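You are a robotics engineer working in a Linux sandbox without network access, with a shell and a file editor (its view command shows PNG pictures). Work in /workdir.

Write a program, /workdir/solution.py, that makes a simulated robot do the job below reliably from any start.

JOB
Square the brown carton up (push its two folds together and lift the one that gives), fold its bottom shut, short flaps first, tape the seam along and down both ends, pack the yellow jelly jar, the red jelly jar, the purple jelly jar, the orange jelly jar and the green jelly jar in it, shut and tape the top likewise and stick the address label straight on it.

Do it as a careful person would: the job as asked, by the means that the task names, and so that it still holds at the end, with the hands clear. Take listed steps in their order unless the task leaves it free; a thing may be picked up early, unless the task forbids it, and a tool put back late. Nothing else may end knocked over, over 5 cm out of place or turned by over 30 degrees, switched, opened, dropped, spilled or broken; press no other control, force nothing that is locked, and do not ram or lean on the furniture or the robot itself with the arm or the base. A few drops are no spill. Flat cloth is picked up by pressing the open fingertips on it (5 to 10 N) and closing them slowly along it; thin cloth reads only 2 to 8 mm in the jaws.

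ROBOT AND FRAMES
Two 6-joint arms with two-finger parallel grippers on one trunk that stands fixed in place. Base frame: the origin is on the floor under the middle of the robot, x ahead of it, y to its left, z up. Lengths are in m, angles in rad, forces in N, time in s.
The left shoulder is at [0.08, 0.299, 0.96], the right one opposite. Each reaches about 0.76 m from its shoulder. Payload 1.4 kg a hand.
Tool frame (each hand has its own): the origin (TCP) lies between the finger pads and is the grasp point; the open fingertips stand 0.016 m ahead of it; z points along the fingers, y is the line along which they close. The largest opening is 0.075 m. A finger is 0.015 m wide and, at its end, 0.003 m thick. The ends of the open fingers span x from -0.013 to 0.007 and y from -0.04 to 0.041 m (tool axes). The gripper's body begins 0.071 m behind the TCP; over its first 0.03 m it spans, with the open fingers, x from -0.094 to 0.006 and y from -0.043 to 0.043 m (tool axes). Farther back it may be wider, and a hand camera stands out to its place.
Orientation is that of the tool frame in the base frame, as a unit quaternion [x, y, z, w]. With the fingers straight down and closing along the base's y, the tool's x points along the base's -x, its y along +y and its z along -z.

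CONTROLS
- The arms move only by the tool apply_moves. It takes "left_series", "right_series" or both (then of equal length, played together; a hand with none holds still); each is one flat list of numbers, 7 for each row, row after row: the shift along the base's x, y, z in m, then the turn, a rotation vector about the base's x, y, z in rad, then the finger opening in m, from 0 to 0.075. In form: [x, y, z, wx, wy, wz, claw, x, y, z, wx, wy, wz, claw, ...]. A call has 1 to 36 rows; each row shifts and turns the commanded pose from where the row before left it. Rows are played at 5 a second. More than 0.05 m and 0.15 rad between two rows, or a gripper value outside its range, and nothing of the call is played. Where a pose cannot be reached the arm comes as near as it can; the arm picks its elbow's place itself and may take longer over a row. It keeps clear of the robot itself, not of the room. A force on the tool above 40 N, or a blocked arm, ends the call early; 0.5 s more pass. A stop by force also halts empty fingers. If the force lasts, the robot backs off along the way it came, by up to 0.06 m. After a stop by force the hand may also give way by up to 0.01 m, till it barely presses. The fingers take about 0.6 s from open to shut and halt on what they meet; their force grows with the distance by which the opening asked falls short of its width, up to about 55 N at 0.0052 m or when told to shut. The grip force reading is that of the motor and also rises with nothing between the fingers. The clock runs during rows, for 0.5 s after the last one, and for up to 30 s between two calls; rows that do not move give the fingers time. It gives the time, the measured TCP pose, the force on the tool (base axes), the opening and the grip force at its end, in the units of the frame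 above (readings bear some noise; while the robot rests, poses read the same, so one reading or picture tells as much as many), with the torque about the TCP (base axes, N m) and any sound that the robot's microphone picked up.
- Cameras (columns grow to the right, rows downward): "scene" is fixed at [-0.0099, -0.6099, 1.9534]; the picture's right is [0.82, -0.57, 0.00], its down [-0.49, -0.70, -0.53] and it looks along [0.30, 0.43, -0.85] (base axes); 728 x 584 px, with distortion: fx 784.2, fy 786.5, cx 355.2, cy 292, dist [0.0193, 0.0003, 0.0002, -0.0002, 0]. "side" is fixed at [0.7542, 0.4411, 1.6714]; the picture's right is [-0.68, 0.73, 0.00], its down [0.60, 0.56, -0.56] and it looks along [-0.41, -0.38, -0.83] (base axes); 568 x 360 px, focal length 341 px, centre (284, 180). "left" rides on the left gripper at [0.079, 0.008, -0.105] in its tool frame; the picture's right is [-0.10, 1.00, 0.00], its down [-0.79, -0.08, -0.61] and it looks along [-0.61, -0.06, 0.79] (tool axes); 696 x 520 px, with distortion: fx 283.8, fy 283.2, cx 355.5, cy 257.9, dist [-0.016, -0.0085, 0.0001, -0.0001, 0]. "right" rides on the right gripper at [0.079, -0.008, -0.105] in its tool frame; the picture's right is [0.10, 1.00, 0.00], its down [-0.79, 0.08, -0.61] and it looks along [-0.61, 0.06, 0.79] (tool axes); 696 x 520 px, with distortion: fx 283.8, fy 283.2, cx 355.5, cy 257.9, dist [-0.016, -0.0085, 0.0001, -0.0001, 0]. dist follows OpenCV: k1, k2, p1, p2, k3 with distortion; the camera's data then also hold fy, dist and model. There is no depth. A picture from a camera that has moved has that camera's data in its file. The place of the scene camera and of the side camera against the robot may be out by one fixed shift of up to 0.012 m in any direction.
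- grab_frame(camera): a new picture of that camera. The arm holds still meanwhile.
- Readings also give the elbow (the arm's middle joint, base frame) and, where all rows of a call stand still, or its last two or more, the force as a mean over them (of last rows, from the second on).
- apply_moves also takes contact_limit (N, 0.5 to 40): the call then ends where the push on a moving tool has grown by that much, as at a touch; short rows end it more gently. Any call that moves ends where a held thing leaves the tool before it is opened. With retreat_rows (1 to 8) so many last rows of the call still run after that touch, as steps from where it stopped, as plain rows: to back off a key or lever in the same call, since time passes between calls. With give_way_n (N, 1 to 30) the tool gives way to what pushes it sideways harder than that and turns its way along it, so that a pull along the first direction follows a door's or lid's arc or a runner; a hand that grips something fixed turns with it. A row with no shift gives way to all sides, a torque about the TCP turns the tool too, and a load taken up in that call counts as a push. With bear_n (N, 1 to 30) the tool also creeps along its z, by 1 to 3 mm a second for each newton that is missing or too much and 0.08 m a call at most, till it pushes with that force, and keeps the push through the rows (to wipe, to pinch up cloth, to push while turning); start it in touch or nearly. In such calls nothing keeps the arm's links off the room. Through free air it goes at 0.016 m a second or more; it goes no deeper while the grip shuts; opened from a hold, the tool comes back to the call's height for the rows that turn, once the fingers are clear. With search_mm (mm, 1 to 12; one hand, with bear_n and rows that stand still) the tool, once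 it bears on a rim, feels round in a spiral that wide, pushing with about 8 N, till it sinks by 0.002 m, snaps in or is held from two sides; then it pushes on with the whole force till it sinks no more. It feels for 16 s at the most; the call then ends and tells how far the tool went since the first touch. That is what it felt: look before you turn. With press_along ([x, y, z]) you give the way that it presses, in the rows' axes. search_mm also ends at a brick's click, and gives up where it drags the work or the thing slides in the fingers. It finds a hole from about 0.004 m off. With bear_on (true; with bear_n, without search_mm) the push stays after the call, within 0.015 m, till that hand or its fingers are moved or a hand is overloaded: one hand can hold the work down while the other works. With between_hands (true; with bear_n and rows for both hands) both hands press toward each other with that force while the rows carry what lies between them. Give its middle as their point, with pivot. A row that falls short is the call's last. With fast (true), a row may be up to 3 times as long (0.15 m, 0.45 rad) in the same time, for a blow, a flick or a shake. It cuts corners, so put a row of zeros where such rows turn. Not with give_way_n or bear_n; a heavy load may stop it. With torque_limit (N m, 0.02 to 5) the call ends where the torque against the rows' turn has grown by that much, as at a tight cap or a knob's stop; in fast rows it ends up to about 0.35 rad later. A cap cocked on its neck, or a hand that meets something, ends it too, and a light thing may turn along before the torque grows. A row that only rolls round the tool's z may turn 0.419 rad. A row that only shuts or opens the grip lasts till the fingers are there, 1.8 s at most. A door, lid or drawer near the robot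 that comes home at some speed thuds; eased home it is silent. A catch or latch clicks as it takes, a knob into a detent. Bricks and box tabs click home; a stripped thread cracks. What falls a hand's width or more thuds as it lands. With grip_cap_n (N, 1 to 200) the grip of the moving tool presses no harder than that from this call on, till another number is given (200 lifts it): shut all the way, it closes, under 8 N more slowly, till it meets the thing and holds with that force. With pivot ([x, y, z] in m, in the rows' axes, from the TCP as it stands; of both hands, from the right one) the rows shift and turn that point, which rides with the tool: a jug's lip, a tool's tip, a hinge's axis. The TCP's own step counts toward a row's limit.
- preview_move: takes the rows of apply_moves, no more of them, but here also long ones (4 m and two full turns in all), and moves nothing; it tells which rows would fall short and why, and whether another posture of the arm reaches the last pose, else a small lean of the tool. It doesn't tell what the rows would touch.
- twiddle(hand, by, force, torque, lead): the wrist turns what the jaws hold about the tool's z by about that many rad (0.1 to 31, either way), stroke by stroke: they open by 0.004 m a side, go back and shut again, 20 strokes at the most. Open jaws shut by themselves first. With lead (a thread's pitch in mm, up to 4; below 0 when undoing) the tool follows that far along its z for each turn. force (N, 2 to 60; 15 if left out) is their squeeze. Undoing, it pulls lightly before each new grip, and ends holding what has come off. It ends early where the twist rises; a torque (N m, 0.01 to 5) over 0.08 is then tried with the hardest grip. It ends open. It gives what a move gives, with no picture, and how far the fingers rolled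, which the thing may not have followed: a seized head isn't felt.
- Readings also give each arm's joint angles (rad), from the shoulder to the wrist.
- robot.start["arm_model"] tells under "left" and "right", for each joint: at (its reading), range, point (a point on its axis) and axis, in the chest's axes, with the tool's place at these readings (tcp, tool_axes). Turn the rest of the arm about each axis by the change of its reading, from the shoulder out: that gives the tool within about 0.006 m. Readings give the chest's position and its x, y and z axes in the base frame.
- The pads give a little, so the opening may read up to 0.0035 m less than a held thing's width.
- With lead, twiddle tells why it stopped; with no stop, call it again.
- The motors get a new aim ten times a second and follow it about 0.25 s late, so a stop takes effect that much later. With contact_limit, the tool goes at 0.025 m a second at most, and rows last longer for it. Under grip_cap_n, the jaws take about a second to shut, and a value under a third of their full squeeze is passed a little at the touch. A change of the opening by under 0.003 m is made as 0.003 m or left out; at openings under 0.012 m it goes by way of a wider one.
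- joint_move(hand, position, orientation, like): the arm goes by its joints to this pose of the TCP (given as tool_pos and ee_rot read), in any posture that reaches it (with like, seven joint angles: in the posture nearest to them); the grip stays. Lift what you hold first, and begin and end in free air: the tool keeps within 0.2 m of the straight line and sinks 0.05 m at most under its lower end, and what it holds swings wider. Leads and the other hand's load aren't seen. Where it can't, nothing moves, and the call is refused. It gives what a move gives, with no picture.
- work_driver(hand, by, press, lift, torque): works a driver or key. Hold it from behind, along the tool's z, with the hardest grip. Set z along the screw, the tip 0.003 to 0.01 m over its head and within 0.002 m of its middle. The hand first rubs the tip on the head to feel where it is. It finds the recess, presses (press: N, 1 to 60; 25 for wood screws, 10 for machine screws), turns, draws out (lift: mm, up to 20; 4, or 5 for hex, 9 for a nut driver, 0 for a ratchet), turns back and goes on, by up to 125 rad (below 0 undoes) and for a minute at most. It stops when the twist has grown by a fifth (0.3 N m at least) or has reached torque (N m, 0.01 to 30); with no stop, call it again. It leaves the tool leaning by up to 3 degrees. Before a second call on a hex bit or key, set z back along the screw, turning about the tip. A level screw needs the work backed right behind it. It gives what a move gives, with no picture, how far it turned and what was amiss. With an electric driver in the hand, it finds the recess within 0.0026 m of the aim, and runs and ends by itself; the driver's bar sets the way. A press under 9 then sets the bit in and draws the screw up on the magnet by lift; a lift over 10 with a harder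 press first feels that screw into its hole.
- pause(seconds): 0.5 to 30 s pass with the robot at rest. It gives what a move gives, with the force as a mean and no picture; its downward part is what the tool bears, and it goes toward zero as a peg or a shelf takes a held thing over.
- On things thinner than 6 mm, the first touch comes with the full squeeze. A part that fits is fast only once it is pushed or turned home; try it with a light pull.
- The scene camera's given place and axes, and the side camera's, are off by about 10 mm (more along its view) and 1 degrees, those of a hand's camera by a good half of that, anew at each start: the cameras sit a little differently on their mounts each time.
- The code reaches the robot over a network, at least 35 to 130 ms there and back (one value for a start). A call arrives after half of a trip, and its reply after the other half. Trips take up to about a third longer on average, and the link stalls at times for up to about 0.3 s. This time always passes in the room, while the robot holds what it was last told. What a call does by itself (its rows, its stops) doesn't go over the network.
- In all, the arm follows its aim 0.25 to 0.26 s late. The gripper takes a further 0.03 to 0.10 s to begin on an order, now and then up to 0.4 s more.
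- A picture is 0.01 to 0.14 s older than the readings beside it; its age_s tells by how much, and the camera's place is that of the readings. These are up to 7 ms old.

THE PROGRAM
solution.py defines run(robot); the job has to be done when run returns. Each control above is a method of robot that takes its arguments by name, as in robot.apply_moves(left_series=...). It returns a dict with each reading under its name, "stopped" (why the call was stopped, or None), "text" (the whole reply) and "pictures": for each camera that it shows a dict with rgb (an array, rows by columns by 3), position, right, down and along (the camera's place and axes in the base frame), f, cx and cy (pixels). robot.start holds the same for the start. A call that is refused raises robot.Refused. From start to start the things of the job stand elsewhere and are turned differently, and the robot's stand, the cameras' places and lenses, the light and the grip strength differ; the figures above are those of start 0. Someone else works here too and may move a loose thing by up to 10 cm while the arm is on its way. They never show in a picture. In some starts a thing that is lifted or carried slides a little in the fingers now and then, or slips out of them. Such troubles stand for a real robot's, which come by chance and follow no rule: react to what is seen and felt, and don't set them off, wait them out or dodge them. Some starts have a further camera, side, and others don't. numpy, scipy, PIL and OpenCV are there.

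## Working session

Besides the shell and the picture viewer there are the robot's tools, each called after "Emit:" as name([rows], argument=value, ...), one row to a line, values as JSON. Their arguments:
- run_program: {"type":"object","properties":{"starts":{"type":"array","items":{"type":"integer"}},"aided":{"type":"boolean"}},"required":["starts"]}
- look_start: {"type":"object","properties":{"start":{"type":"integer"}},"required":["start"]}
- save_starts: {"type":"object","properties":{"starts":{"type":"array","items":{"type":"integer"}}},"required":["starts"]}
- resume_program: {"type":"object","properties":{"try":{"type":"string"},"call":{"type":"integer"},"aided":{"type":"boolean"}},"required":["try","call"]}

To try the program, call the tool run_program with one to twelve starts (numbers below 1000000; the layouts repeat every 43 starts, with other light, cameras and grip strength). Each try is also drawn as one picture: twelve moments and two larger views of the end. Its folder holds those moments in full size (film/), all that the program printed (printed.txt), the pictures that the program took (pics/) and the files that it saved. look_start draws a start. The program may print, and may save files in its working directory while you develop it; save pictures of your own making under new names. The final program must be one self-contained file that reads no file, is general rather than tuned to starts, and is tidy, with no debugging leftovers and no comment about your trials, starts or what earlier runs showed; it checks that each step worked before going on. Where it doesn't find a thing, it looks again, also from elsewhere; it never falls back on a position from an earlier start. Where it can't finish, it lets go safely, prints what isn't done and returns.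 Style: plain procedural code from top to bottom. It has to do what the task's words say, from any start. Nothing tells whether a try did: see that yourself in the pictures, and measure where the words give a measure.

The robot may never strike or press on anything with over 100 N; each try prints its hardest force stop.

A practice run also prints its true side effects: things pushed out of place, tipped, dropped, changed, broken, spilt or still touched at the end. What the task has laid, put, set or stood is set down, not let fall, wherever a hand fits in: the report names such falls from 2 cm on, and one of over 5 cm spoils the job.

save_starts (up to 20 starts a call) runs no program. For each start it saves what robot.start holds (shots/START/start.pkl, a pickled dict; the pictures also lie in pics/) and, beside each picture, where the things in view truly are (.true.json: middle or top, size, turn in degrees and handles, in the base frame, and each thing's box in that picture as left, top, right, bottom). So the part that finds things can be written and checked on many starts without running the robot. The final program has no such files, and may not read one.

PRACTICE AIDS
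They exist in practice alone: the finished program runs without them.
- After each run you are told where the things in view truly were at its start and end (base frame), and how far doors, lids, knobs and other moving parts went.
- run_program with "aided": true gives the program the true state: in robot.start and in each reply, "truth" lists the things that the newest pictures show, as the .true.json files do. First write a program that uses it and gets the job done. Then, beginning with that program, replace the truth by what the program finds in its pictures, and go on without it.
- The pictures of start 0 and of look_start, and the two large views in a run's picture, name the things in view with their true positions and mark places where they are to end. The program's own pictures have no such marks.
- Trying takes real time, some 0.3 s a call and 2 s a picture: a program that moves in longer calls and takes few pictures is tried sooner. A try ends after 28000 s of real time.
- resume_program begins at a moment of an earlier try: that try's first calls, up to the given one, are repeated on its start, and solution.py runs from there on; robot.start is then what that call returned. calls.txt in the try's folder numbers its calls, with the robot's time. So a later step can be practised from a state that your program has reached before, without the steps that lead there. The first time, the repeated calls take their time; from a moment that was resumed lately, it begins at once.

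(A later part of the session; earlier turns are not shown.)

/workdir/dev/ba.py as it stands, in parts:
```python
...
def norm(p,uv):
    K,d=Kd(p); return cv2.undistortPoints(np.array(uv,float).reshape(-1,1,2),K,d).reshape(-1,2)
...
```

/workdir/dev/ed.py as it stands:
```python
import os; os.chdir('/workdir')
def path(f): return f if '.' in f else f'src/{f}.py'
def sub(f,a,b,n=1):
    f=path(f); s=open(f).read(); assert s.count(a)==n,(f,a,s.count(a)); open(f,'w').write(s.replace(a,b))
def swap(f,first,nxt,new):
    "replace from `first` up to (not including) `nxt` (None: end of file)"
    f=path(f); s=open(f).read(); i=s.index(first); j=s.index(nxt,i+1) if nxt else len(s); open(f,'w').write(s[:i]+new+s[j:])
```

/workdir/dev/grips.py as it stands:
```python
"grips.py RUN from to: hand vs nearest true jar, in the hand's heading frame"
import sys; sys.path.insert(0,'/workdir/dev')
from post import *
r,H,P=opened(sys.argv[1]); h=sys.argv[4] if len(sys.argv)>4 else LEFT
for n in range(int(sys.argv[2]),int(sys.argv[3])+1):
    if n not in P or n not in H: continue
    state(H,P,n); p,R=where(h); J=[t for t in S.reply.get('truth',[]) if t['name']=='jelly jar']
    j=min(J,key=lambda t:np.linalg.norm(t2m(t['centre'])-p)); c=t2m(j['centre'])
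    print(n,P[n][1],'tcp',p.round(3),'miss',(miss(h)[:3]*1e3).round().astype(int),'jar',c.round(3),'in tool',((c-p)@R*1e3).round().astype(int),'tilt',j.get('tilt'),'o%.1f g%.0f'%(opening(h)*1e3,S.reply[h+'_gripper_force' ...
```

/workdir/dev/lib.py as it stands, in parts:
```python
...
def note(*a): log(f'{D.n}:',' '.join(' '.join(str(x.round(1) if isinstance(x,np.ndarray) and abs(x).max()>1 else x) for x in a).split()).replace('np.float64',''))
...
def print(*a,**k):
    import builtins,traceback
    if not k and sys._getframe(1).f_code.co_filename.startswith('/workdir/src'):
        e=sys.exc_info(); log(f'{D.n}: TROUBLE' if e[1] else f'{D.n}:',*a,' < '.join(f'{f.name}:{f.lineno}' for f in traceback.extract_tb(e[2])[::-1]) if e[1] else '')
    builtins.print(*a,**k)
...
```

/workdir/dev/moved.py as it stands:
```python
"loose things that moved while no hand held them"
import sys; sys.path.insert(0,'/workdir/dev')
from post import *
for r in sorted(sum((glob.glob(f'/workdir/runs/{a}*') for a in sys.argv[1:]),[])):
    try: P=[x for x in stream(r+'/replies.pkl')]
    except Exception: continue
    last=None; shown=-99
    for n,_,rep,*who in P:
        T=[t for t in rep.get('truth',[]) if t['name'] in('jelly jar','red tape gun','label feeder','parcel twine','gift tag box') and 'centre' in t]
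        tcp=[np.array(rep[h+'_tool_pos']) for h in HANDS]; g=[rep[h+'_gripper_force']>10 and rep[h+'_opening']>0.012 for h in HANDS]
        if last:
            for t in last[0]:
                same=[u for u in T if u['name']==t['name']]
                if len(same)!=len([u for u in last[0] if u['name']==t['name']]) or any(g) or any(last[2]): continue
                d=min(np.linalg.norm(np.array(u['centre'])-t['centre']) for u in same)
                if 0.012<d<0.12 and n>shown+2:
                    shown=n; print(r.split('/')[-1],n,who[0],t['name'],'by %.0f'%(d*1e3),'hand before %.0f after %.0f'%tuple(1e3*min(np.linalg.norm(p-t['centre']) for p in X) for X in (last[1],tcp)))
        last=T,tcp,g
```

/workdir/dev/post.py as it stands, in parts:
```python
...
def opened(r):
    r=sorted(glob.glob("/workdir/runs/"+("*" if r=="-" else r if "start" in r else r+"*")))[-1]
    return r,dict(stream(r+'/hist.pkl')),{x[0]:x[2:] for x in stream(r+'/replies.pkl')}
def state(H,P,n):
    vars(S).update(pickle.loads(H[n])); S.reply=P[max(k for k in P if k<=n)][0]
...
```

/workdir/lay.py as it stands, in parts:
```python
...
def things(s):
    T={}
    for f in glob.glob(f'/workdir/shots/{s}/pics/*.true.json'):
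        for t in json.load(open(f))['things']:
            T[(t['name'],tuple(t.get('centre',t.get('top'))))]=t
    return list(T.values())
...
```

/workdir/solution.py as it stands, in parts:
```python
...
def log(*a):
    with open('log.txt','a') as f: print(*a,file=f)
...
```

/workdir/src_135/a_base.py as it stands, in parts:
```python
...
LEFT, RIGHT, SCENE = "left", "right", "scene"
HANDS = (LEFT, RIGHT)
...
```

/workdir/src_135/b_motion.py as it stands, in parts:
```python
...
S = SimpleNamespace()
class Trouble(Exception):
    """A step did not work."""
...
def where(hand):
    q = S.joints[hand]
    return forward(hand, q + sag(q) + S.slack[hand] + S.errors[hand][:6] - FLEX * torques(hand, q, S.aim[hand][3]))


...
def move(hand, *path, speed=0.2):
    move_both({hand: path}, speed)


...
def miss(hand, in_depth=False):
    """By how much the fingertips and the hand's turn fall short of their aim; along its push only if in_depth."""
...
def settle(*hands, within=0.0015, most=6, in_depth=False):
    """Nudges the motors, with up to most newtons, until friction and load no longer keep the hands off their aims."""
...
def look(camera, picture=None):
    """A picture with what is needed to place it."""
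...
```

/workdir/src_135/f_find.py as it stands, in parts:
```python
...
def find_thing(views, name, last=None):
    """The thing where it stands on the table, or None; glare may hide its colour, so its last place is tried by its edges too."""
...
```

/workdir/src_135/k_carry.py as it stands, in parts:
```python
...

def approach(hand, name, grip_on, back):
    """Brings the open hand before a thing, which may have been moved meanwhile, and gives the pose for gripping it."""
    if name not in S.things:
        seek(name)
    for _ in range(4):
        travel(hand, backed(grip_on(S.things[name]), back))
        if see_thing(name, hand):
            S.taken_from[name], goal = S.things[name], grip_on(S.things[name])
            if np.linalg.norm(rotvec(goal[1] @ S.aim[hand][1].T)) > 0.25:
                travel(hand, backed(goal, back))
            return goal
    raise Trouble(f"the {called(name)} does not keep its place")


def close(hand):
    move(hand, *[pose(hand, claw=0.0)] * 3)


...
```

```bash
cd /workdir && python3 dev/moved.py 124 125 126 127 129 130 133 134 135 | grep -v "jelly" | cut -c1-120 | head -20; sed -n '/STEP 8/,/STEP 9/p' runs/135_start194/log.txt | cut -c1-170; sed -n '/STEP 8/,/STEP 9/p' runs/135_start136/log.txt | cut -c1-170; python3 dev/grips.py 135_start194 645 660 right
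```

```text
631: STEP 8 packing the green jar 925 1078
635: green 1.01 0.97
635: thing green [2 2 -1]
649: see 0.52 (0.425,0.023) t0 y-118 s91 [ 1 5 0 -1] | err[-1 0 0] y0.0 s-1 t90 fb90 rw89
650: in [ 0.5 -2.1 -1. ] [ 4 -10 0] err[-1 0 0] y0.0 s-1 t90
656: in [-6.7 -6.6 -8.2] [ 4 -14 -2] err[-1 0 0] y0.0 s-1 t90
656: TROUBLE pack jar: the green jar does not go in pack_jar:2322 < persist:2496
666: down [-1. 0.2 -2. ] [ 0.6 -1.2 0.1] [1 2 -2]
673: see 0.63 (0.425,0.023) t0 y-119 s91 [ 1 4 0 -3] | err[-1 -1 0] y-0.5 s-0 t90 ft-2 rw89
677: green 0.97 0.89
677: thing green [3 2 -2]
681: green 1.0 0.93
681: thing green [3 3 -2]
692: see 0.51 (0.424,0.024) t0 y-119 s91 [ 1 4 0 -3] | err[-2 -2 0] y-0.8 s-0 t90 fb90 ft-2 rw89
693: in [ 0.6 1.5 -0.9] [4 -8 -2] err[-2 -2 0] y-0.8 s-0 t90
699: in [-0.9 -1.3 7.2] [ 5 -11 -4] err[-2 -2 0] y-0.8 s-0 t90
702: in [0.7 0.2 1.2] [ 6 -10 -2] err[-2 -2 0] y-0.8 s-0 t90
708: down [-1.5 -0.6 -5.8] [-0.1 0. -1.4] [5 -7 -3]
711: STEP 9 shutting and taping the top 1040 1191
543: STEP 8 packing the green jar 841 1050
547: green 1.02 0.91
547: thing green [2 -1 2]
#554 apply_moves stopped in row 6 (right hand): the held thing left the tool; the commanded pose is now the measured one
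#554 [856] travel R[0.616 -0.233 0.998] e[0 0 0] r0 F[-1 0 0] o0 g44 STOP stopped in row 6 (right hand): the held thing left the tool; the commanded pose heard:thud
554: TROUBLE pack jar: a move was stopped (stopped in row 6 (right hand): the held thing left the tool; the commanded pose is now the measured one) play:461 < play:2668 <
567: see 0.62 (0.423,0.025) t0 y-118 s91 [ 0 1 -1 1] | err[-1 0 3] y-0.2 s-1 t90 rb90 rw88
571: green 0.9 0.86
571: thing green [3 0 2]
571: TROUBLE pack jar: the green jar cannot be gripped grip_on:2211 < approach:1831 < take_jar:2214 < pack_jar:2313 < persist:2496
581: see 0.62 (0.423,0.025) t0 y-118 s91 [ 0 1 -1 1] | err[0 0 3] y-0.2 s-1 t90 lb90 rw88
581: park green right 24 [ 0.47 -0.37 0.733] 1
585: green 0.95 0.96
585: thing green [-1 2 2]
598: down [ 1.7 -0.1 -3.5] [-0.1 -0.4 0.8] [0 -1 2]
605: green 1.1 1.01
605: thing green [-1 0 1]
609: green 1.11 1.01
609: thing green [-1 0 1]
623: see 0.53 (0.423,0.025) t0 y-118 s91 [ 0 1 -1 1] | err[0 0 3] y0.0 s-1 t90 fb90 rw88
625: in [-0. -0.3 2.8] [-3 1 1] err[0 0 3] y0.0 s-1 t90
626: in [ 1.8 -2.3 -0.4] [-2 0 1] err[0 0 3] y0.0 s-1 t90
628: in [-0.3 -1.9 1.8] [-1 1 1] err[0 0 3] y0.0 s-1 t90
633: down [-1.6 0.2 -3.6] [-4.3 -2.8 -1.3] [-2 2 0]
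636: STEP 9 shutting and taping the top 971 1157
645 travel tcp [0.456 0.032 1.006] miss [-2 -1 -2] jar [0.457 0.027 0.974] in tool [-5 10 31] tilt 10 o49.0 g54 F [-4 -5 -5] 
650 pack_jar tcp [0.458 0.037 0.956] miss [ 0 -2 -1] jar [0.458 0.028 0.922] in tool [-4 10 33] tilt 5 o49.0 g53 F [5 6 0] 
651 pack_jar tcp [0.483 0.035 0.876] miss [-1 -3  3] jar [0.474 0.025 0.841] in tool [-7 14 34] tilt 7 o49.0 g53 F [-5 -5 -4] 
652 settle tcp [0.484 0.035 0.877] miss [-2 -3  2] jar [0.476 0.025 0.844] in tool [-6 14 32] tilt 7 o49.0 g53 F [ 4  4 -1] 
653 settle tcp [0.491 0.042 0.887] miss [ -9 -10  -7] jar [0.486 0.032 0.854] in tool [-4 14 31] tilt 8 o49.0 g53 F [-1 -1 -4] 
654 settle tcp [0.492 0.044 0.885] miss [-11 -13  -6] jar [0.486 0.033 0.85 ] in tool [-5 16 33] tilt 8 o49.0 g53 F [-8 -7 -6] 
655 settle tcp [0.486 0.036 0.876] miss [-4 -4  3] jar [0.481 0.025 0.843] in tool [-4 13 32] tilt 7 o49.0 g52 F [ 3  4 -3] 
656 settle tcp [0.489 0.038 0.888] miss [-7 -7 -8] jar [0.484 0.028 0.855] in tool [-4 13 32] tilt 7 o49.0 g53 F [ 0  1 -4] 
657 ease tcp [0.489 0.039 0.887] miss [-7 -7 -8] jar [0.484 0.028 0.855] in tool [-4 14 31] tilt 7 o49.0 g53 F [-2 -2 -3] 
658 back_off tcp [0.489 0.038 0.887] miss [-7 -7 -8] jar [0.484 0.028 0.855] in tool [-4 13 31] tilt 7 o49.0 g52 F [-3 -3 -3] 
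659 ease tcp [0.489 0.038 0.881] miss [-7 -6 -1] jar [0.483 0.027 0.848] in tool [-5 15 32] tilt 7 o49.0 g53 F [-3 -4 -3] 
660 back_off tcp [0.484 0.035 0.966] miss [-8 -8  5] jar [0.482 0.028 0.933] in tool [-5 12 31] tilt 11 o49.0 g53 F [ 5  7 -1] 
```

```bash
cd /workdir && cat src/j_close.py
```

```text
# ---------------------------------------------------------------- folding the flaps shut

LEFT_FLAP, RIGHT_FLAP, NEAR_FLAP, FAR_FLAP = range(4)
CREASE_MOMENT, FLAP_REST = (0.31, 0.31, 0.46, 0.46), 50
ACROSS_FLAT, ACROSS_WIDE, ONE_FINGER_DOWN = pointing(90, 33, 90), pointing(90, 25), rot_y(-rad(10)) @ pointing(90, 25)
NEAR_CORNER, STRADDLE, ROOF_FORCE, WEDGED = 0.036, vec(-0.0015, -0.028), 16, 87.5
NEAR_TOUCH, LEFT_TOUCH = (0.06, 0.0, pointing(75, 35, 90)), (0.06, HALF_WIDTH - NEAR_CORNER, ACROSS_FLAT)


def at(u, w, z, R, claw=0.0, push=(0, 0, 0)):
    return on(S.box, (u, w, z), R, claw, push)


def on_flap(flap, angle, r, along, R, claw=0.0, press=0.0, off=0.0):
    """Fingertips on the outside of a flap that stands at this angle, r from its crease; of open jaws, the outer one."""
    out, a, R = (-EX, EX, -EY, EY)[flap], rad(angle), R(angle) if callable(R) else R
    crease = out * HALF_LENGTH - CARD * EZ + along * EY if flap < NEAR_FLAP else out * HALF_WIDTH + along * EX
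    face, lies = out * np.cos(a) + EZ * np.sin(a), EZ * np.cos(a) - out * np.sin(a)
    inward = -R[:, 1] * np.sign(R[:, 1] @ out) * claw / 2
    return at(*crease + r * lies + (0.005 + off) * face + inward, R, claw, -press * face)


def loose_angle(flap):
    """The least angle at which the flap may stand; one that is wedged can spring up to where it rests."""
    return min(S.box.flaps[flap], FLAP_REST)


def before_flap(flap, *touch):
    return on_flap(flap, loose_angle(flap), *touch, off=0.025)


def endwise(angle):
    """The right hand's axes on its flap: flatter than the flap's normal, so that the soft wrist gives way toward the flap's edge."""
    return pointing(188, np.interp(angle, (15, 100), (82, 55)))


def set_flap(flap, angle):
    expect(flaps=np.where(np.arange(4) == flap, angle, S.box.flaps))


def braced(hand, path):
    """The hand's path, and one on which the other hand stays and takes up its level push."""
    p, R, claw, push = S.aim[OTHER[hand]]
    if not busy(OTHER[hand]):
        return {hand: path}
    against = [np.r_[w[3][:2], 0, np.cross(w[0] - p, w[3][:3]) * EZ * holds_flap(OTHER[hand])] for w in path]
    return {hand: path, OTHER[hand]: [(p, R, claw, push * (0, 0, 1, 1, 1, 0) - a) for a in against]}


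def fold(hand, flap, *touch, end=90, hold=0, halfway=None):
    """The fingertips follow a flap round its crease; they may then press it down to hold the carton."""
    start = loose_angle(flap)
    moment, ramp = (CREASE_MOMENT[flap], 15) if start < 10 else (0.85 * CREASE_MOMENT[flap], 35)
    move(hand, on_flap(flap, start, *touch, off=0.012), on_flap(flap, start, *touch, off=-0.002), speed=0.06)
    angles = np.linspace(start, end, 9)[1:]
    way = [on_flap(flap, a, *touch, press=moment / touch[0] * np.clip((a - start) / ramp, 0, 1)) for a in angles]
    for k in (0, 2, 4, 6):
        if halfway and k == 4:
            halfway()
        move_both(braced(hand, way[k:k + 2]), speed=0.04)
        if np.linalg.norm(where(hand)[0] - S.aim[hand][0]) > 0.035:
            raise Trouble("a flap did not fold")
        S.bent[flap] = max(S.bent[flap], angles[k + 1])
    if hold:
        push_with(hand, -hold * EZ)
        settle(hand, within=0.004, most=4)
    note("fold", flap, tip_in(S.box, hand) * 1000, tsum())
    set_flap(flap, end)
    if hold and not -0.006 < tip_in(S.box, hand)[2] < 0.014:
        raise Trouble("a long flap does not lie level under the fingers")


def unfold(hand, flap, *touch):
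    """Lets the flap spring up, and stops clear of it."""
    S.trim[hand] = np.zeros(6)
    move(hand, on_flap(flap, FLAP_REST, *touch, off=0.015), speed=0.06)
    set_flap(flap, FLAP_REST)


def square_up():
    """While the right hand holds the far wall, the left one pushes the left flap round till the corners are square."""
    def pusher(skew, off, press):
        a = rad(skew)
        out = vec(-np.sin(a), np.cos(a), 0)
        return on(squared, vec(-HALF_LENGTH - NEAR_CORNER * np.cos(a), HALF_WIDTH - NEAR_CORNER * np.sin(a), 0.058) + off * out, ACROSS_FLAT, 0.0, -press * out)

    skew = S.box.skew
    squared = frame(S.box.middle + S.box.axes @ (HALF_WIDTH * vec(np.cos(rad(skew)), np.sin(rad(skew)) - 1, 0)), S.box.axes)
    travel(LEFT, pusher(skew, 0.04, 0))
    move(LEFT, pusher(skew, 0.006, 0), pusher((skew + 85) / 2, 0.006, 2), pusher(85, 0.006, 2), speed=0.05)
    expect(x=squared.middle[0], y=squared.middle[1], skew=90)


def pinch_flap(hand, flap, u, r, R, outward=0):
    """Takes a long flap between the jaws, r from its crease, and holds it as it stands or some degrees farther out."""
    def grip(angle, claw):
        side, skew = (1 if flap == FAR_FLAP else -1), rad(S.box.skew)
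        crease, bent = vec(u + side * HALF_WIDTH * np.cos(skew), side * (HALF_WIDTH * np.sin(skew) + CARD / 2), 0), rot_x(side * rad(angle))
        return at(*crease + bent @ (r * EZ + R @ TIP), bent @ R, claw)

    for _ in range(3):
        angle = S.box.flaps[flap] - outward
        travel(hand, backed(grip(angle, 0.04), 0.05))
        move(hand, grip(angle, 0.04), speed=0.08)
        settle(hand, within=0.003)
        close(hand)
        if holds_flap(hand):
            return
        let_go_of_flap(hand)
        see_carton(0.01, 4, 3, 6)
    raise Trouble("a flap was missed")


def let_go_of_flap(hand):
    ease(hand)
    move(hand, *[pose(hand, claw=0.02)] * 3)
    shift(hand, -0.07 * S.aim[hand][1][:, 2], speed=0.08)


def hold_far_flap(to_bend):
    """To be bent, the flap is taken by its right end, so flat that the hand rolls past the near flap."""
    by_end = 0.091 if S.box.under < 45 else 0.1, 0.052, pointing(180, 70)
    if not holds_flap(RIGHT):
        pinch_flap(RIGHT, FAR_FLAP, *(by_end if to_bend else (0.025, FLAP - 0.017, pointing(180, 40))))


def draw_into_place(bent=False):
    """If the standing carton is off the working place, the right hand draws it there by the far flap; of a bent one it lets go."""
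    for _ in range(2):
        goal, yaw = working_place(S.box.skew)
        if np.linalg.norm((goal - S.box.middle)[:2]) < 0.014 and abs(yaw - S.box.yaw) < 4.5:
            break
        note("draw")
        hold_far_flap(bent)
        (p, R), Q = where(RIGHT), rot_z(rad(yaw - S.box.yaw))
        move(RIGHT, pose(RIGHT, goal + Q @ (p - S.box.middle * (1, 1, 0)), Q @ R), speed=0.04)
        settle(RIGHT, within=0.003, most=4)
        expect(x=goal[0], y=goal[1], yaw=yaw)
        if bent:
            let_go_of_flap(RIGHT)
        see_carton(0.008, 3, 2, 4)


def bend_left_flap():
    """The right hand holds the far flap meanwhile."""
    fold(LEFT, LEFT_FLAP, *LEFT_TOUCH, end=100)
    unfold(LEFT, LEFT_FLAP, 0.055, 0.02, ACROSS_FLAT)
    shift(LEFT, 0.05 * EZ)
    see_carton(0.008, 3, 2, (8, 3, 3, 3))


def hold_near_flap():
    pinch_flap(LEFT, NEAR_FLAP, -0.05, 0.066, pointing(90, 4, -90), 5)


def change_holding_hand():
    """The far flap is left leaning outward, or its end would catch the right flap's corner."""
    hold_near_flap()
    if S.box.flaps[FAR_FLAP] > -3:
        turn_far_flap(-14 - 0.8 * max(S.box.flaps[FAR_FLAP], 0))
        set_flap(FAR_FLAP, -3)
    let_go_of_flap(RIGHT)
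    see_carton(0.005, 2, 2, (5, 3, 3, 3))


def keep_right_flap_down():
    push_with(RIGHT, -5.5 * EZ)
    settle(RIGHT, within=0.002, most=3, in_depth=True)


def fold_right_flap():
    """The left hand holds the near flap meanwhile. The flap wedges the corners square; the right hand ends keeping it level."""
    touch = 0.062, NEAR_CORNER - HALF_WIDTH, endwise
    travel(RIGHT, before_flap(RIGHT_FLAP, *touch))
    fold(RIGHT, RIGHT_FLAP, *touch, end=100)
    middle = S.box.middle + S.box.axes[:, 0] * HALF_WIDTH * (np.cos(rad(WEDGED)) - np.cos(rad(S.box.skew)))
    expect(x=middle[0], y=middle[1], skew=WEDGED)
    touch = 0.04, 0.005, pointing(188, 68)
    unfold(RIGHT, RIGHT_FLAP, *touch)
    fold(RIGHT, RIGHT_FLAP, *touch, end=88)
    keep_right_flap_down()
    note("kept", tip_in(S.box, RIGHT) * 1000, force(RIGHT), terr(S.box), tsum())


def straddling():
    """The left hand with one short flap under each finger."""
    return at(*S.straddle, -0.003, ACROSS_WIDE, WIDE, (0, 0, -4.2))


def short_of_straddle():
    return S.straddle[0] - tip_in(S.box, LEFT)[0]


def slide_to_straddle():
    """The left hand slides along its flap, in small steps so as not to slip off it, and then sets its other finger down."""
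    lead = 0
    for _ in range(8):
        move(LEFT, *[at(*S.straddle + (lead, 0), 0.005, ONE_FINGER_DOWN, WIDE, (0, 0, -3.2))] * 2, speed=0.02)
        if short_of_straddle() < 0.0012:
            see_carton(0.006, 2, 0, 2)
            if short_of_straddle() < 0.0025:
                break
        lead += min(0.7 * short_of_straddle(), 0.003)
    note("slid", tip_in(S.box, LEFT) * 1000, lead * 1000, tip_in(S.box, RIGHT) * 1000, terr(S.box), tsum())
    move(LEFT, straddling(), speed=0.02)


def right_flap_is_held():
    """If it is not, it lifts the right hand as soon as that stops pushing."""
    ease(RIGHT)
    note("eased", miss(RIGHT)[2] * 1000, tsum())
    return miss(RIGHT)[2] > -0.004


def straddle_short_flaps():
    """The left hand folds its flap and slides on till it holds the right one too."""
    S.straddle = STRADDLE - (0.003 * (S.attempt % 2), 0)
    let_go_of_flap(LEFT)
    touch = 0.065, STRADDLE[1], ONE_FINGER_DOWN, WIDE
    travel(LEFT, before_flap(LEFT_FLAP, *touch))
    see_carton(0.005, 2, 1, (6, 4, 2, 2))
    fold(LEFT, LEFT_FLAP, *touch, end=92)
    slide_to_straddle()
    while not right_flap_is_held() and S.straddle[0] < 0.007:
        keep_right_flap_down()
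        S.straddle = S.straddle + (0.003, 0)
        slide_to_straddle()
    move(RIGHT, at(0.11, 0, 0.02, pointing(188, 68)), at(0.15, 0.02, 0.06, pointing(180, 68), 0.04), speed=0.07)
    expect(flaps=[96, 96, *S.box.flaps[2:]])
    see_carton(0.005, 2, 0, 2)
    note("straddle", tip_in(S.box, LEFT) * 1000, terr(S.box), tsum())
    if abs(short_of_straddle()) > 0.007:
        raise Trouble("the fingers do not hold both short flaps")


def press_short_flaps():
    """They lie under the bent far flap already; the left hand comes down on them from above."""
    travel(LEFT, at(*S.straddle - (0, 0.02), 0.06, ACROSS_WIDE, WIDE))
    move(LEFT, at(*S.straddle, 0.02, ACROSS_WIDE, WIDE), speed=0.04)
    settle(LEFT)
    move(LEFT, straddling(), speed=0.02)
    expect(flaps=[96, 96, *S.box.flaps[2:]])


def turn_far_flap(angle):
    """The right hand, which grips the far flap, bends it about its crease."""
    (p, R), crease, u = where(RIGHT), S.box.middle + HALF_WIDTH * S.box.axes[:, 1], S.box.axes[:, 0]
    push, by = S.aim[RIGHT][3] * (1, 1, 0, 0, 0, 1) + np.r_[-2 * EZ, 0.35 * np.sign(angle) * u], angle - S.box.flaps[FAR_FLAP]
    for a in np.linspace(0, rad(by), 2 + int(abs(by) / 22))[1:]:
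        move(RIGHT, (crease + turn(u * a) @ (p - crease), turn(u * a) @ R, 0.0, push), speed=0.04)
        S.bent[FAR_FLAP] = max(S.bent[FAR_FLAP], angle - by + np.degrees(a))
        note("far", miss(RIGHT)[:3] * 1000, round(opening(RIGHT) * 1000, 1))
        if not holds_flap(RIGHT) or np.linalg.norm(miss(RIGHT)[:3]) > 0.012:
            raise Trouble("the far flap is jammed")
    set_flap(FAR_FLAP, angle)


def fold_near_flap(halfway=None):
    travel(LEFT, before_flap(NEAR_FLAP, *NEAR_TOUCH))
    fold(LEFT, NEAR_FLAP, *NEAR_TOUCH, hold=15, halfway=halfway)


def bend_long_flaps():
    """The far flap keeps the short ones down till the near one is over them, and then makes way for it."""
    hold_far_flap(True)
    move(LEFT, straddling(), speed=0.02)
    turn_far_flap(47 if S.bent[FAR_FLAP] and S.attempt % 2 else 56)
    ease(LEFT)
    move(LEFT, *[at(*S.straddle - (0, w), z, ACROSS_WIDE, WIDE) for w, z in ((0, 0.01), (0.02, 0.05), (0.04, 0.1))], speed=0.06)
    fold_near_flap(lambda: turn_far_flap(42))
    let_go_of_flap(RIGHT)
    expect(flaps=[90, 90, 90, 27])
    see_carton(0.005, 2, 0, (0, 0, 3, 6))


def shut_far_flap():
    touch = 0.058, 0.07, pointing(205, 50)
    travel(RIGHT, before_flap(FAR_FLAP, *touch))
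    fold(RIGHT, FAR_FLAP, *touch, hold=14)


def shut_near_flap():
    """The left hand ends holding both long flaps down near the left end, and the right one lets go."""
    touch = 0.056, -0.065, pointing(90, 8, -90), 0.036
    travel(LEFT, before_flap(NEAR_FLAP, *touch))
    see_carton(0.005, 2, 0, (0, 0, 6, 3))
    fold(LEFT, NEAR_FLAP, *touch, hold=ROOF_FORCE)
    if busy(RIGHT):
        ease(RIGHT)
        shift(RIGHT, S.box.axes @ (0.04, 0.02, 0.06), speed=0.06)
    see_carton(0.005, 2)
```

```bash
cd /workdir && python3 - <<'EOF'
import sys; sys.path.insert(0,'dev')
from ed import *
sub('n_jars','''    settle(hand, within=0.003)
    move(hand, goal, speed=0.06)
    settle(hand)
    close(hand)
''','''    settle(hand, within=0.003)
    if S.attempt < 3 and has_moved(name, hand):
        raise Trouble(f"the {name} jar is no longer between the fingers")
    move(hand, goal, speed=0.06)
    note("reach", miss(hand)[:3] @ goal[1] * 1000)
    if miss(hand)[:3] @ goal[1][:, 2] > 0.01:
        raise Trouble(f"something keeps the fingers from the {name} jar")
    settle(hand)
    close(hand)
''')
sub('k_carry','''def approach(hand, name, grip_on, back):''','''def has_moved(name, hand):
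    old = S.things[name]
    found = find_thing([look(hand), look(SCENE)], name, old)
    note("close", name, found and (found.p - old.p) * 1000)
    return not found or np.linalg.norm((found.p - old.p)[:2]) > 0.01


def approach(hand, name, grip_on, back):''')
EOF
sed -n '/STEP 2/,/STEP 3/p' runs/135_start189/log.txt | grep -v roll | cut -c1-190 | head -32; echo; sed -n '/STEP 2/,/STEP 3/p' runs/135_start192/log.txt | grep -v roll | cut -c1-190 | head -48
```

```text
88: STEP 2 shutting and taping the bottom 138 249
95: fold 0 [-61.1 38.7 -11. ] lb105
101: see 0.59 (0.414,0.034) t0 y-118 s87 [53 2 -2 -1] | err[-1 0 0] y0.2 s0 t90 lb53 rw87
107: far [ 4.4 0.5 -1.1] 2.6
114: see 0.41 (0.419,0.026) t0 y-118 s81 [51 -3 -7 0] | err[1 2 -1] y0.5 s-0 t87 bb-6 fb-8 lb53 rw81
117: see 0.40 (0.427,0.017) t0 y-122 s86 [ 52 2 -11 0] | err[4 14 -1] y-4.2 s5 t87 bb-6 fb-8 lb53 rw81
117: see 0.31 (0.349,0.079) t4 y-126 s91 [3 0 0 2] | err[ 3 31 -43] y-7.9 s10 t87 bb-6 fb-8 lb53 rw81
123: fold 1 [ 47.1 -36.3 -6.3] bb-6 fb-8 lb53 rb105 rw87
129: fold 1 [71.2 8.3 2.9] bb-6 fb-11 lb53 rb96 rw87
132: kept [70.3 5.1 2.7] [1.6 0.2 4.9] err[0 2 0] y0.5 s0 t90 bb-6 fb-11 lb53 rb97 rw87
140: see 0.60 (0.419,0.036) t0 y-117 s88 [53 92 -2 -6] | err[0 1 0] y0.4 s0 t90 bb-6 lb53 rb97 rw87
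145: fold 0 [-14.7 -26.5 9. ] bb-6 lb92 rb103 rw87
155: see 0.61 (0.415,0.029) t0 y-116 s88 [94 93 -1 -6] | err[1 0 0] y0.4 s0 t90 bb-6 lb94 rb104 rw87
160: see 0.58 (0.410,0.019) t0 y-115 s88 [95 93 -1 -6] | err[0 1 0] y1.3 s0 t90 bb-6 lb95 rb103 rw87
165: see 0.59 (0.405,0.008) t0 y-115 s88 [96 94 -1 -5] | err[-2 2 0] y-0.1 s0 t90 bb-6 lb96 rb104 rw87
165: slid [ -3.6 -28.6 3.5] 20.999999999999996 [45.6 0. -8.5] err[-2 2 0] y-0.1 s0 t90 bb-6 lb96 rb104 rw87
167: eased 1.8027857562439502 bb-6 lb97 rb95 rw87
172: see 0.58 (0.402,0.003) t0 y-115 s88 [96 98 -1 -5] | err[4 2 0] y0.1 s0 t90 bb-6 lb97 rb93 rw87
172: straddle [-10.5 -28.5 -4. ] err[4 2 0] y0.1 s0 t90 bb-6 lb97 rb93 rw87
172: TROUBLE shut and tape: the fingers do not hold both short flaps straddle_short_flaps:1701 < fold_short_flaps:2524 < fold_shut:2533 < shut_and_tape:2548 < persist:2496
182: see 0.68 (0.405,0.003) t0 y-115 s86 [65 68 -1 -7] | err[1 1 0] y0.4 s-0 t90 bb-6 lb63 rb62 rw86
182: draw
191: see 0.60 (0.419,0.025) t0 y-118 s87 [60 58 1 -8] | err[2 1 -2] y-0.0 s0 t91 bb-6 lb63 rb61 rw86
196: see 0.51 (0.419,0.028) t0 y-118 s87 [60 58 1 -8] | err[-1 -1 -2] y0.1 s0 t91 bb-6 lb62 rb61 rw86
201: fold 0 [-54.4 35.8 -8.9] bb-7 lb103 rb61 rw87
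207: see 0.57 (0.420,0.028) t0 y-118 s87 [64 60 -1 -8] | err[0 0 -1] y-0.0 s-0 t90 bb-7 lb65 rb61 rw87
219: see 0.55 (0.419,0.025) t0 y-118 s84 [55 59 -7 -6] | err[0 -1 0] y0.4 s0 t89 bb-6 fb-9 lb56 rb61 rw84
225: fold 1 [ 48.2 -34.9 -6.7] bb-6 fb-8 lb56 rb105 rw87
231: fold 1 [70.3 9.2 3.2] bb-6 fb-10 lb56 rb96 rw87
234: kept [70.2 4.8 1.7] [1.2 1.4 3.6] err[1 -2 0] y0.4 s0 t90 bb-6 fb-10 lb56 rb97 rw87
242: see 0.58 (0.422,0.028) t0 y-118 s88 [58 91 0 -6] | err[0 1 0] y0.4 s0 t90 bb-6 lb56 rb97 rw87
247: fold 0 [-12. -28.2 6.2] bb-6 lb94 rb104 rw87

105: STEP 2 shutting and taping the bottom 165 276
112: fold 0 [-55.4 40.5 -4.6] lb92 rw87
118: see 0.66 (0.403,0.020) t-0 y-116 s85 [48 7 0 -1] | err[-1 2 1] y-0.7 s-0 t90 lb49 rw85
118: draw
126: see 0.62 (0.418,0.029) t-0 y-117 s84 [50 5 0 -1] | err[-3 2 0] y0.6 s-1 t90 lb49 rw85
131: far [ 1.5 1. -0.7] 2.7
138: see 0.60 (0.417,0.020) t0 y-117 s79 [46 5 -5 -4] | err[-1 0 2] y-0.8 s-0 t88 bb-5 fb-8 lb47 rw79
144: fold 1 [ 47.2 -38.3 -5.5] bb-5 fb-8 lb47 rb100 rw87
150: fold 1 [71.6 3.6 1.9] bb-5 fb-10 lb47 rb92 rw87
153: kept [70.4 5.1 1.3] [-0.2 -0.4 3.8] err[-3 2 2] y0.2 s0 t90 bb-5 fb-10 lb47 rb94 rw87
161: see 0.59 (0.420,0.033) t0 y-117 s87 [49 90 2 -4] | err[-5 1 2] y0.6 s-0 t90 bb-5 lb47 rb94 rw87
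166: fold 0 [-11.1 -28.4 8.3] bb-5 lb88 rb97 rw87
176: see 0.57 (0.417,0.030) t0 y-117 s87 [92 91 1 -5] | err[-4 0 2] y-0.1 s-0 t90 bb-5 lb90 rb98 rw87
181: see 0.58 (0.415,0.026) t0 y-116 s87 [92 92 1 -5] | err[-5 0 2] y0.6 s-0 t90 bb-5 lb91 rb98 rw87
181: slid [ -3.8 -28.1 3.8] 18.0 [64.8 4.7 -2.4] err[-5 0 2] y0.6 s-0 t90 bb-5 lb91 rb98 rw87
183: eased -2.7902037267353244 bb-5 lb91 rb87 rw87
188: see 0.49 (0.414,0.019) t0 y-115 s87 [96 94 0 -3] | err[3 3 1] y0.2 s-0 t90 bb-5 lb91 rb57 rw87
188: straddle [-10.8 -31.1 -2.1] err[3 3 1] y0.2 s-0 t90 bb-5 lb91 rb57 rw87
188: TROUBLE shut and tape: the fingers do not hold both short flaps straddle_short_flaps:1701 < fold_short_flaps:2524 < fold_shut:2533 < shut_and_tape:2548 < persist:2496
198: see 0.68 (0.415,0.020) t-0 y-116 s87 [56 56 -1 -6] | err[-1 0 1] y-0.4 s0 t90 lb63 rb57 rw86
207: see 0.50 (0.414,0.017) t-0 y-115 s87 [56 56 -1 -6] | err[2 1 1] y0.5 s0 t90 bb-5 lb62 rb57 rw86
212: fold 0 [-50.7 36.1 -8.1] bb-4 lb97 rb57 rw87
218: see 0.60 (0.416,0.019) t-0 y-115 s85 [62 55 1 -5] | err[-2 1 1] y0.3 s-1 t90 bb-5 lb62 rb57 rw86
230: see 0.52 (0.419,0.013) t0 y-116 s85 [52 54 3 3] | err[0 2 2] y-0.3 s0 t86 bb-5 fb-4 lb55 rb57 rw84
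236: fold 1 [ 46.2 -39.4 -4.9] bb-5 fb-5 lb55 rb101 rw87
242: fold 1 [71. 2.7 3.2] bb-5 fb-10 lb55 rb90 rw87
244: kept [69.7 4.1 2.1] [-1.5 0.2 5.5] err[-1 -1 2] y0.7 s0 t90 bb-5 fb-10 lb55 rb91 rw87
252: see 0.59 (0.422,0.022) t-0 y-115 s88 [58 89 2 -4] | err[-4 0 1] y-0.3 s0 t90 bb-5 lb55 rb91 rw87
257: fold 0 [-10.5 -29.5 5.7] bb-5 lb91 rb96 rw87
268: see 0.58 (0.422,0.022) t0 y-114 s88 [93 91 0 -4] | err[-4 1 2] y0.1 s0 t90 bb-5 lb92 rb97 rw87
268: slid [ -3.6 -30.1 3.1] 13.988654150646646 [76.6 4.2 -0.1] err[-4 1 2] y0.1 s0 t90 bb-5 lb92 rb97 rw87
270: eased 0.18491498277621418 bb-5 lb93 rb92 rw87
275: see 0.47 (0.423,0.016) t-0 y-114 s88 [97 98 0 -3] | err[1 4 1] y0.8 s0 t90 bb-5 ft4 lb93 rb71 rw87
275: straddle [-10.3 -33.1 -3.2] err[1 4 1] y0.8 s0 t90 bb-5 ft4 lb93 rb71 rw87
280: far [ 1.5 -2.4 0. ] 3.0
281: far [-0.6 -6.3 0. ] 11.1
281: TROUBLE shut and tape: the far flap is jammed turn_far_flap:1722 < bend_long_flaps:1735 < fold_shut:2537 < shut_and_tape:2548 < persist:2496
292: see 0.67 (0.398,0.029) t0 y-118 s87 [63 52 -1 -2] | err[-1 0 1] y0.1 s0 t90 lb58 rb60 rw87
292: draw
303: see 0.63 (0.421,0.032) t0 y-117 s86 [59 59 -1 -2] | err[-1 0 0] y0.7 s-0 t90 lb58 rb60 rw86
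308: see 0.59 (0.422,0.031) t-0 y-118 s86 [59 59 -1 -2] | err[-2 2 0] y-0.0 s-0 t90 lb58 rb60 rw86
313: fold 0 [-49.9 37.3 -6.6] lb94 rb58 rw87
319: see 0.62 (0.424,0.030) t-0 y-118 s85 [67 58 0 -2] | err[-2 1 1] y-0.0 s-1 t90 lb67 rb58 rw87
325: far [ 0.5 1.2 -0.5] 2.7
332: see 0.48 (0.429,0.021) t0 y-118 s84 [54 54 1 4] | err[1 2 2] y-0.1 s-0 t85 bb-5 fb-5 lb58 rb58 rw84
338: fold 1 [ 47.4 -39.6 -4.5] fb-5 lb58 rb101 rw87
344: fold 1 [73. 3.2 3.1] fb-10 lb58 rb92 rw87
346: kept [70.8 3.6 2.3] [-1.2 -1.3 4.7] err[1 2 2] y-0.1 s0 t90 fb-10 lb58 rb92 rw87
```

```bash
cd /workdir && cat > dev/depth.py <<'EOF'
"depth miss right after the last stretch to a jar"
import sys; sys.path.insert(0,'/workdir/dev')
from post import *
out=[]
for r in sorted(sum((glob.glob(f'/workdir/runs/{a}*') for a in sys.argv[1:]),[])):
    r,H,P=opened(r.split('/')[-1]); N=sorted(P); k=0
    for n in N:
        if P[n][1]=='take_jar':
            k=k+1 if P[n][0]['left_opening']>0.06 and P[n][0]['right_opening']>0.06 else 0
            if k==2 and n in H:
                state(H,P,n); h=min(HANDS,key=lambda h:where(h)[0][2]); out.append(round(miss(h)[:3]@S.aim[h][1][:,2]*1e3))
        elif P[n][1]!='settle': k=0
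print(np.unique(out,return_counts=True))
EOF
python3 dev/depth.py 134 135; sed -n 1,101p src/f_find.py
```

```text
(array([-8, -6, -5, -4, -3, -2, -1,  0,  1,  2,  3,  4,  5,  6,  7,  8, 19]), array([ 2,  3,  1,  2,  2,  4,  8, 30, 37, 21, 20,  8,  5,  5,  3,  2,  1]))


# ---------------------------------------------------------------- finding the things

TABLE_LOW, TABLE_HIGH = (0.2, -0.8), (0.8, 0.72)
# Rows of hue, its tolerance, least and most saturation, least and most brightness; glare makes a lid pale.
COLOURS = {"yellow": [(48, 9, 0.5, 1.2, 0.35, 1.2)], "red": [(-2, 15, 0.3, 1.2, 0.15, 1.2), (-2, 8, 0.15, 1.2, 0.6, 1.2)],
           "purple": [(-62, 48, 0.15, 1.2, 0.08, 0.75)], "orange": [(27, 9, 0.53, 1.2, 0.4, 1.2), (23, 8, 0.15, 1.2, 0.75, 1.2)],
           "green": [(95, 30, 0.2, 1.2, 0.15, 1.2)], "brown": [(37, 20, 0.14, 0.65, 0.3, 1.2)],
           "white": [(0, 400, -1, 0.17, 0.55, 1.2)], "dark": [(0, 400, -1, 1.2, -1, 0.42)]}


def colour_match(rgb, name):
    h, s, v = cv2.split(cv2.cvtColor(rgb / 255, cv2.COLOR_RGB2HSV))
    margins = [[(tolerance - abs((h - hue + 180) % 360 - 180)) / 4, (s - pale) / 0.1, (vivid - s) / 0.1, (v - dim) / 0.1, (bright - v) / 0.1]
               for hue, tolerance, pale, vivid, dim, bright in COLOURS[name]]
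    return np.clip(0.5 + np.min(margins, axis=1).max(0), 0, 1)


def colour_layer(views, points, name):
    """How many of the views that show each point give it that colour, as a share."""
    total, count = 0, 0.3
    for view in views:
        pixels, shown = project(view, points)
        total, count = total + shown * colour_match(sample(view["smooth"], pixels), name), count + shown
    return total / count


def edge_layer(views, points):
    """How much of an edge the views agree on at each point, from 0 to 1."""
    top = consensus(views, points)
    slope = np.linalg.norm([ndimage.gaussian_filter(top, (0.8, 0.8, 0), order=o) for o in ((1, 0, 0), (0, 1, 0))], axis=(0, 3))
    return ndimage.gaussian_filter(slope ** 2 / (slope ** 2 + 4), 0.8)


def weighted(points, total):
    return np.column_stack([points[:, :2], np.full(len(points), total / len(points))])


def patch(x0, x1, y0, y1):
    return grid((x0 + 0.001, y0 + 0.001), (x1, y1), 0, 0.002).reshape(-1, 3)


def ring(x, y, inner, outer):
    points = patch(-outer, outer, -outer, outer)
    distance = np.linalg.norm(points, axis=1)
    return points[(distance >= inner) & (distance <= outer)] + (x, y, 0)


def window(near, z):
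    return grid(*((TABLE_LOW, TABLE_HIGH) if near is None else (near[:2] - 0.3, near[:2] + 0.3)), z, 0.002)


# The tape gun's frame: origin in the roller's middle, x away from the handle, y toward the roll, z along the roller.
# A jar's origin is in its foot; the label's is in its middle, with x toward the feeder's back.
GUN, LABEL, JARS = "tape gun", "address label", ("yellow", "red", "purple", "orange", "green")
ROLL, HANDLE = vec(-0.102, 0.0596, 0), (vec(-0.226, 0.0335, 0), np.eye(3), vec(0.063, 0.009, 0.0145))
JAR_RADIUS, JAR_HEIGHT, LABEL_HALF = 0.025, 0.065, vec(0.057, 0.038, 0)


def kind(height, edges, boxes, layer, patterns, yaws, spread, nudges=()):
    """How a thing lies on the table, its edges and body, and the colours that it shows from above at the layer's height."""
    return SimpleNamespace(height=height, edges=edges, boxes=boxes, layer=layer, patterns=patterns, yaws=yaws, spread=spread, nudges=nudges)


FEEDER_RIM = np.vstack([patch(-0.025, 0.075, 0.042, 0.056), patch(-0.025, 0.075, -0.056, -0.042), patch(0.062, 0.078, -0.042, 0.042)])
KINDS = {name: kind(0, [circle(EZ * JAR_HEIGHT, 0.0234), circle(EZ * 0.0525, 0.0234)], drum(EZ * JAR_HEIGHT / 2, 0.024, JAR_HEIGHT / 2), 0.064,
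                    {name: [weighted(ring(0, 0, 0, 0.023), 0.8), weighted(ring(0, 0, 0.028, 0.038), -0.55)],
                     "edge": [weighted(ring(0, 0, 0.021, 0.026), 0.6), weighted(ring(0, 0, 0, 0.016), -0.6)]}, [0], (0.005, 0.005, 0.001, 0.01))
         for name in JARS}
KINDS[GUN] = kind(0.029, [circle(ROLL + s * 0.025 * EZ, r, n) for s in (-1, 1) for r, n in ((0.053, 36), (0.0366, 24))]
                  + [circle(s * 0.025 * EZ, 0.011, 12) for s in (-1, 1)] + [box_edges([HANDLE], 3)],
                  [HANDLE] + drum(ROLL, 0.053, 0.025) + drum(0 * EZ, 0.011, 0.025), 0.05,
                  {"red": [weighted(ring(*ROLL[:2], 0, 0.034), 0.5), weighted(ring(*ROLL[:2], 0.04, 0.05), -0.4),
                           weighted(patch(-0.28, -0.17, 0.024, 0.042), 0.5), weighted(patch(-0.28, -0.17, -0.001, 0.011), -0.2),
                           weighted(patch(-0.28, -0.17, 0.055, 0.067), -0.2)]}, np.arange(-60, 61, 2), (0.01, 0.01, 0.002, 3),
                  [(ROLL - rot_z(rad(a)) @ ROLL, a) for a in (-8, -4, 4, 8)])
KINDS[LABEL] = kind(0.075, [box_edges([(0 * EZ, np.eye(3), LABEL_HALF)])], [(vec(0.026, 0, -0.039), np.eye(3), vec(0.059, 0.06, 0.036))], 0.075,
                    {"white": [weighted(patch(-0.055, 0.055, -0.036, 0.036), 0.6), weighted(FEEDER_RIM, -0.3)], "dark": [weighted(FEEDER_RIM, 0.4)]},
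                    np.arange(-70, 71, 2), (0.01, 0.01, 0.002, 3), [(0.006 * d, 0) for d in (EX, -EX, EY, -EY)])


def thing(name, p, R):
    overhang = [(0 * EZ, np.eye(3), LABEL_HALF + 0.003)] * (name == LABEL)
    return SimpleNamespace(p=p, R=R, boxes=boxes_at(p, R, KINDS[name].boxes + overhang))


def thing_outline(name, p, R):
    points, ways, boxes = outline_at(p, R, KINDS[name].edges, KINDS[name].boxes)
    return points, ways, boxes + (S.box.boxes if S.box and S.box.skew > 10 else [])


def lid_bonus(views, name, p):
    """A little for a lid at this place that has the jar's colour; much below zero if it has another jar's colour or place."""
    if room_round(p, thing_boxes(name)) < -0.02:
        return -1
    shares = {jar: colour_layer(views, (p + ring(0, 0, 0, 0.018) + JAR_HEIGHT * EZ)[None], jar).mean() for jar in JARS}
    lead = shares.pop(name) - max(shares.values())
    return min(0.15 * lead, 1.5 * (lead + 0.1))
```

```bash
cd /workdir && sed -i 's/goal\[1\]\[:, 2\] > 0.01:/goal[1][:, 2] > 0.012:/' src/n_jars.py && python3 - <<'EOF'
import re,glob,numpy as np
def nums(s): return [float(x) for x in re.findall(r'-?\d+\.?\d*',s)]
rows=[]
for r in sorted(glob.glob('runs/13[0345]_*')):
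    L=open(r+'/log.txt').read().splitlines(); top=False
    for i,l in enumerate(L):
        if 'STEP 9' in l: top=True
        m=re.match(r'\d+: straddle \[(.*?)\] err\[(.*?)\](.*)',l)
        if not m: continue
        s=next(x for x in L[i::-1] if ': slid' in x); ms=re.match(r'\d+: slid \[(.*?)\] (\S+) \[(.*?)\] err\[(.*?)\]',s); e=next(x for x in L[i::-1] if ': eased' in x)
        k='t' if top else 'b'; g=lambda n:(re.search(n+k+r'(\d+)',m[3]) or [0,'0'])[1]
        sc=L[i-1].split()[2]
        rows.append((nums(m[1])[0]+nums(m[2])[0],f"{r[5:]:14}{k} slid {nums(ms[1])[0]:5.1f} err {nums(ms[4])[0]:3.0f} lead {float(ms[2]):3.0f} eased {float(e.split()[2]):4.1f} end {nums(m[1])[0]:5.1f} z {nums(m[1])[2]:4.1f} err {nums(m[2])[0]:3.0f} L{g('l')} R{g('r')} sc {sc} {'TROUBLE' if 'TROUBLE' in L[i+1] else 'jam' if any('jammed' in x for x in L[i:i+6]) else ''}"))
rows.sort(); u=np.array([x for x,_ in rows]); print(len(rows),u.mean(),u.std())
for k,(x,s) in enumerate(rows):
    if k<16 or k>len(rows)-9 or 'TROUBLE' in s or 'jam' in s or re.search(r'[LR][1-8]\d ',s) and int(min(re.findall(r'[LR](\d+) ',s),key=int))<85: print('%5.1f'%x,s)
EOF
```

```text
Traceback (most recent call last):
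  File "<stdin>", line 10, in <module>
StopIteration
```

```bash
cd /workdir && cat > dev/straddles.py <<'EOF'
import re,glob,sys,numpy as np
def nums(s): return [float(x) for x in re.findall(r'-?\d+\.?\d*',s)]
rows=[]
for r in sorted(sum((glob.glob(f'/workdir/runs/{a}_*') for a in sys.argv[1:]),[])):
    L=open(r+'/log.txt').read().splitlines(); top=False
    for i,l in enumerate(L):
        if 'STEP 9' in l: top=True
        m=re.match(r'\d+: straddle \[(.*?)\] err\[(.*?)\](.*)',l)
        if not m: continue
        s=next(x for x in L[i::-1] if ': slid' in x); ms=re.match(r'\d+: slid \[(.*?)\] (\S+) \[(.*?)\] err\[(.*?)\]',s); e=next((x for x in L[i::-1] if ': eased' in x),'0 0 99')
        if not ms: continue
        k='t' if top else 'b'; g=lambda n:int((re.search(n+k+r'(\d+)',m[3]) or [0,'0'])[1])
        sc=L[i-1].split()[2]; bad='TROUBLE' if 'TROUBLE' in L[i+1] else 'jam' if any('jammed' in x for x in L[i:i+6]) else ''
        rows.append((nums(m[1])[0]+nums(m[2])[0],bool(bad) or 0<min(g('l'),g('r'))<85,f"{r.split('/')[-1]:14}{k} slid {nums(ms[1])[0]:5.1f} err {nums(ms[4])[0]:3.0f} lead {float(ms[2]):3.0f} eased {float(e.split()[2]):4.1f} end {nums(m[1])[0]:5.1f} z {nums(m[1])[2]:4.1f} err {nums(m[2])[0]:3.0f} L{g('l')} R{g('r')} sc {sc} {bad}"))
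rows.sort(); u=np.array([x[0] for x in rows]); print(len(rows),u.mean(),u.std())
for k,(x,bad,s) in enumerate(rows):
    if k<14 or k>len(rows)-8 or bad: print('%5.1f'%x,s)
EOF
python3 dev/straddles.py 133 134 135
```

```text
69 -2.93768115942029 2.379873425526889
 -9.3 135_start192  b slid  -3.6 err  -4 lead  14 eased  0.2 end -10.3 z -3.2 err   1 L93 R71 sc 0.47 jam
 -7.8 135_start192  b slid  -3.8 err  -5 lead  18 eased -2.8 end -10.8 z -2.1 err   3 L91 R57 sc 0.49 TROUBLE
 -7.8 135_start192  b slid  -3.2 err  -3 lead  13 eased  0.7 end  -4.8 z -5.0 err  -3 L95 R89 sc 0.55 
 -6.5 135_start189  b slid  -3.6 err  -2 lead  21 eased  1.8 end -10.5 z -4.0 err   4 L97 R93 sc 0.58 TROUBLE
 -5.9 135_start173  b slid  -3.6 err  -1 lead  12 eased  0.1 end  -3.9 z -4.4 err  -2 L96 R94 sc 0.45 
 -5.6 134_start152  b slid  -1.5 err  -2 lead  12 eased  3.0 end  -3.6 z -5.3 err  -2 L95 R95 sc 0.61 
 -5.5 135_start189  b slid  -6.1 err   0 lead  12 eased -1.2 end  -5.5 z -2.0 err   0 L96 R94 sc 0.60 
 -5.4 133_start86   b slid  -3.3 err  -2 lead  13 eased  1.2 end  -3.4 z -5.1 err  -2 L96 R96 sc 0.57 
 -5.4 133_start87   b slid  -3.6 err   0 lead  15 eased  0.5 end  -4.4 z -2.1 err  -1 L95 R95 sc 0.54 
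 -5.1 134_start134  b slid  -2.3 err  -1 lead  15 eased  1.5 end  -3.1 z -5.3 err  -2 L95 R95 sc 0.61 
 -5.1 135_start187  t slid  -2.3 err  -1 lead  11 eased  1.2 end  -2.1 z -4.5 err  -3 L95 R94 sc 0.56 
 -4.9 134_start133  b slid  -2.7 err  -1 lead  11 eased  0.6 end  -3.9 z -6.5 err  -1 L97 R97 sc 0.60 
 -4.6 133_start124  t slid  -3.6 err  -1 lead   8 eased -1.3 end  -2.6 z -6.9 err  -2 L96 R92 sc 0.57 
 -4.6 133_start88   b slid  -1.5 err   0 lead  13 eased  0.4 end  -4.6 z -3.0 err   0 L95 R95 sc 0.59 
  0.2 135_start188  t slid   3.2 err   0 lead  11 eased  2.4 end  -1.8 z -4.3 err   2 L94 R94 sc 0.52 
  0.3 133_start88   t slid  -2.3 err   3 lead  11 eased -0.1 end  -1.7 z -3.4 err   2 L94 R94 sc 0.55 
  1.8 135_start189  t slid  -1.5 err   4 lead  10 eased  1.6 end  -2.2 z -6.0 err   4 L97 R98 sc 0.57 
  1.9 133_start109  t slid   1.6 err   0 lead   6 eased -1.6 end   1.9 z -7.9 err   0 L98 R95 sc 0.58 
  2.2 133_start105  t slid  -1.8 err   4 lead  11 eased  2.4 end  -0.8 z -5.2 err   3 L94 R94 sc 0.60 
  3.0 133_start120  t slid  -0.9 err   4 lead  11 eased  2.6 end   1.0 z -7.4 err   2 L97 R97 sc 0.54 
  3.3 133_start126  t slid  -1.0 err   3 lead   7 eased -0.0 end   4.3 z -5.8 err  -1 L95 R96 sc 0.50 
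```

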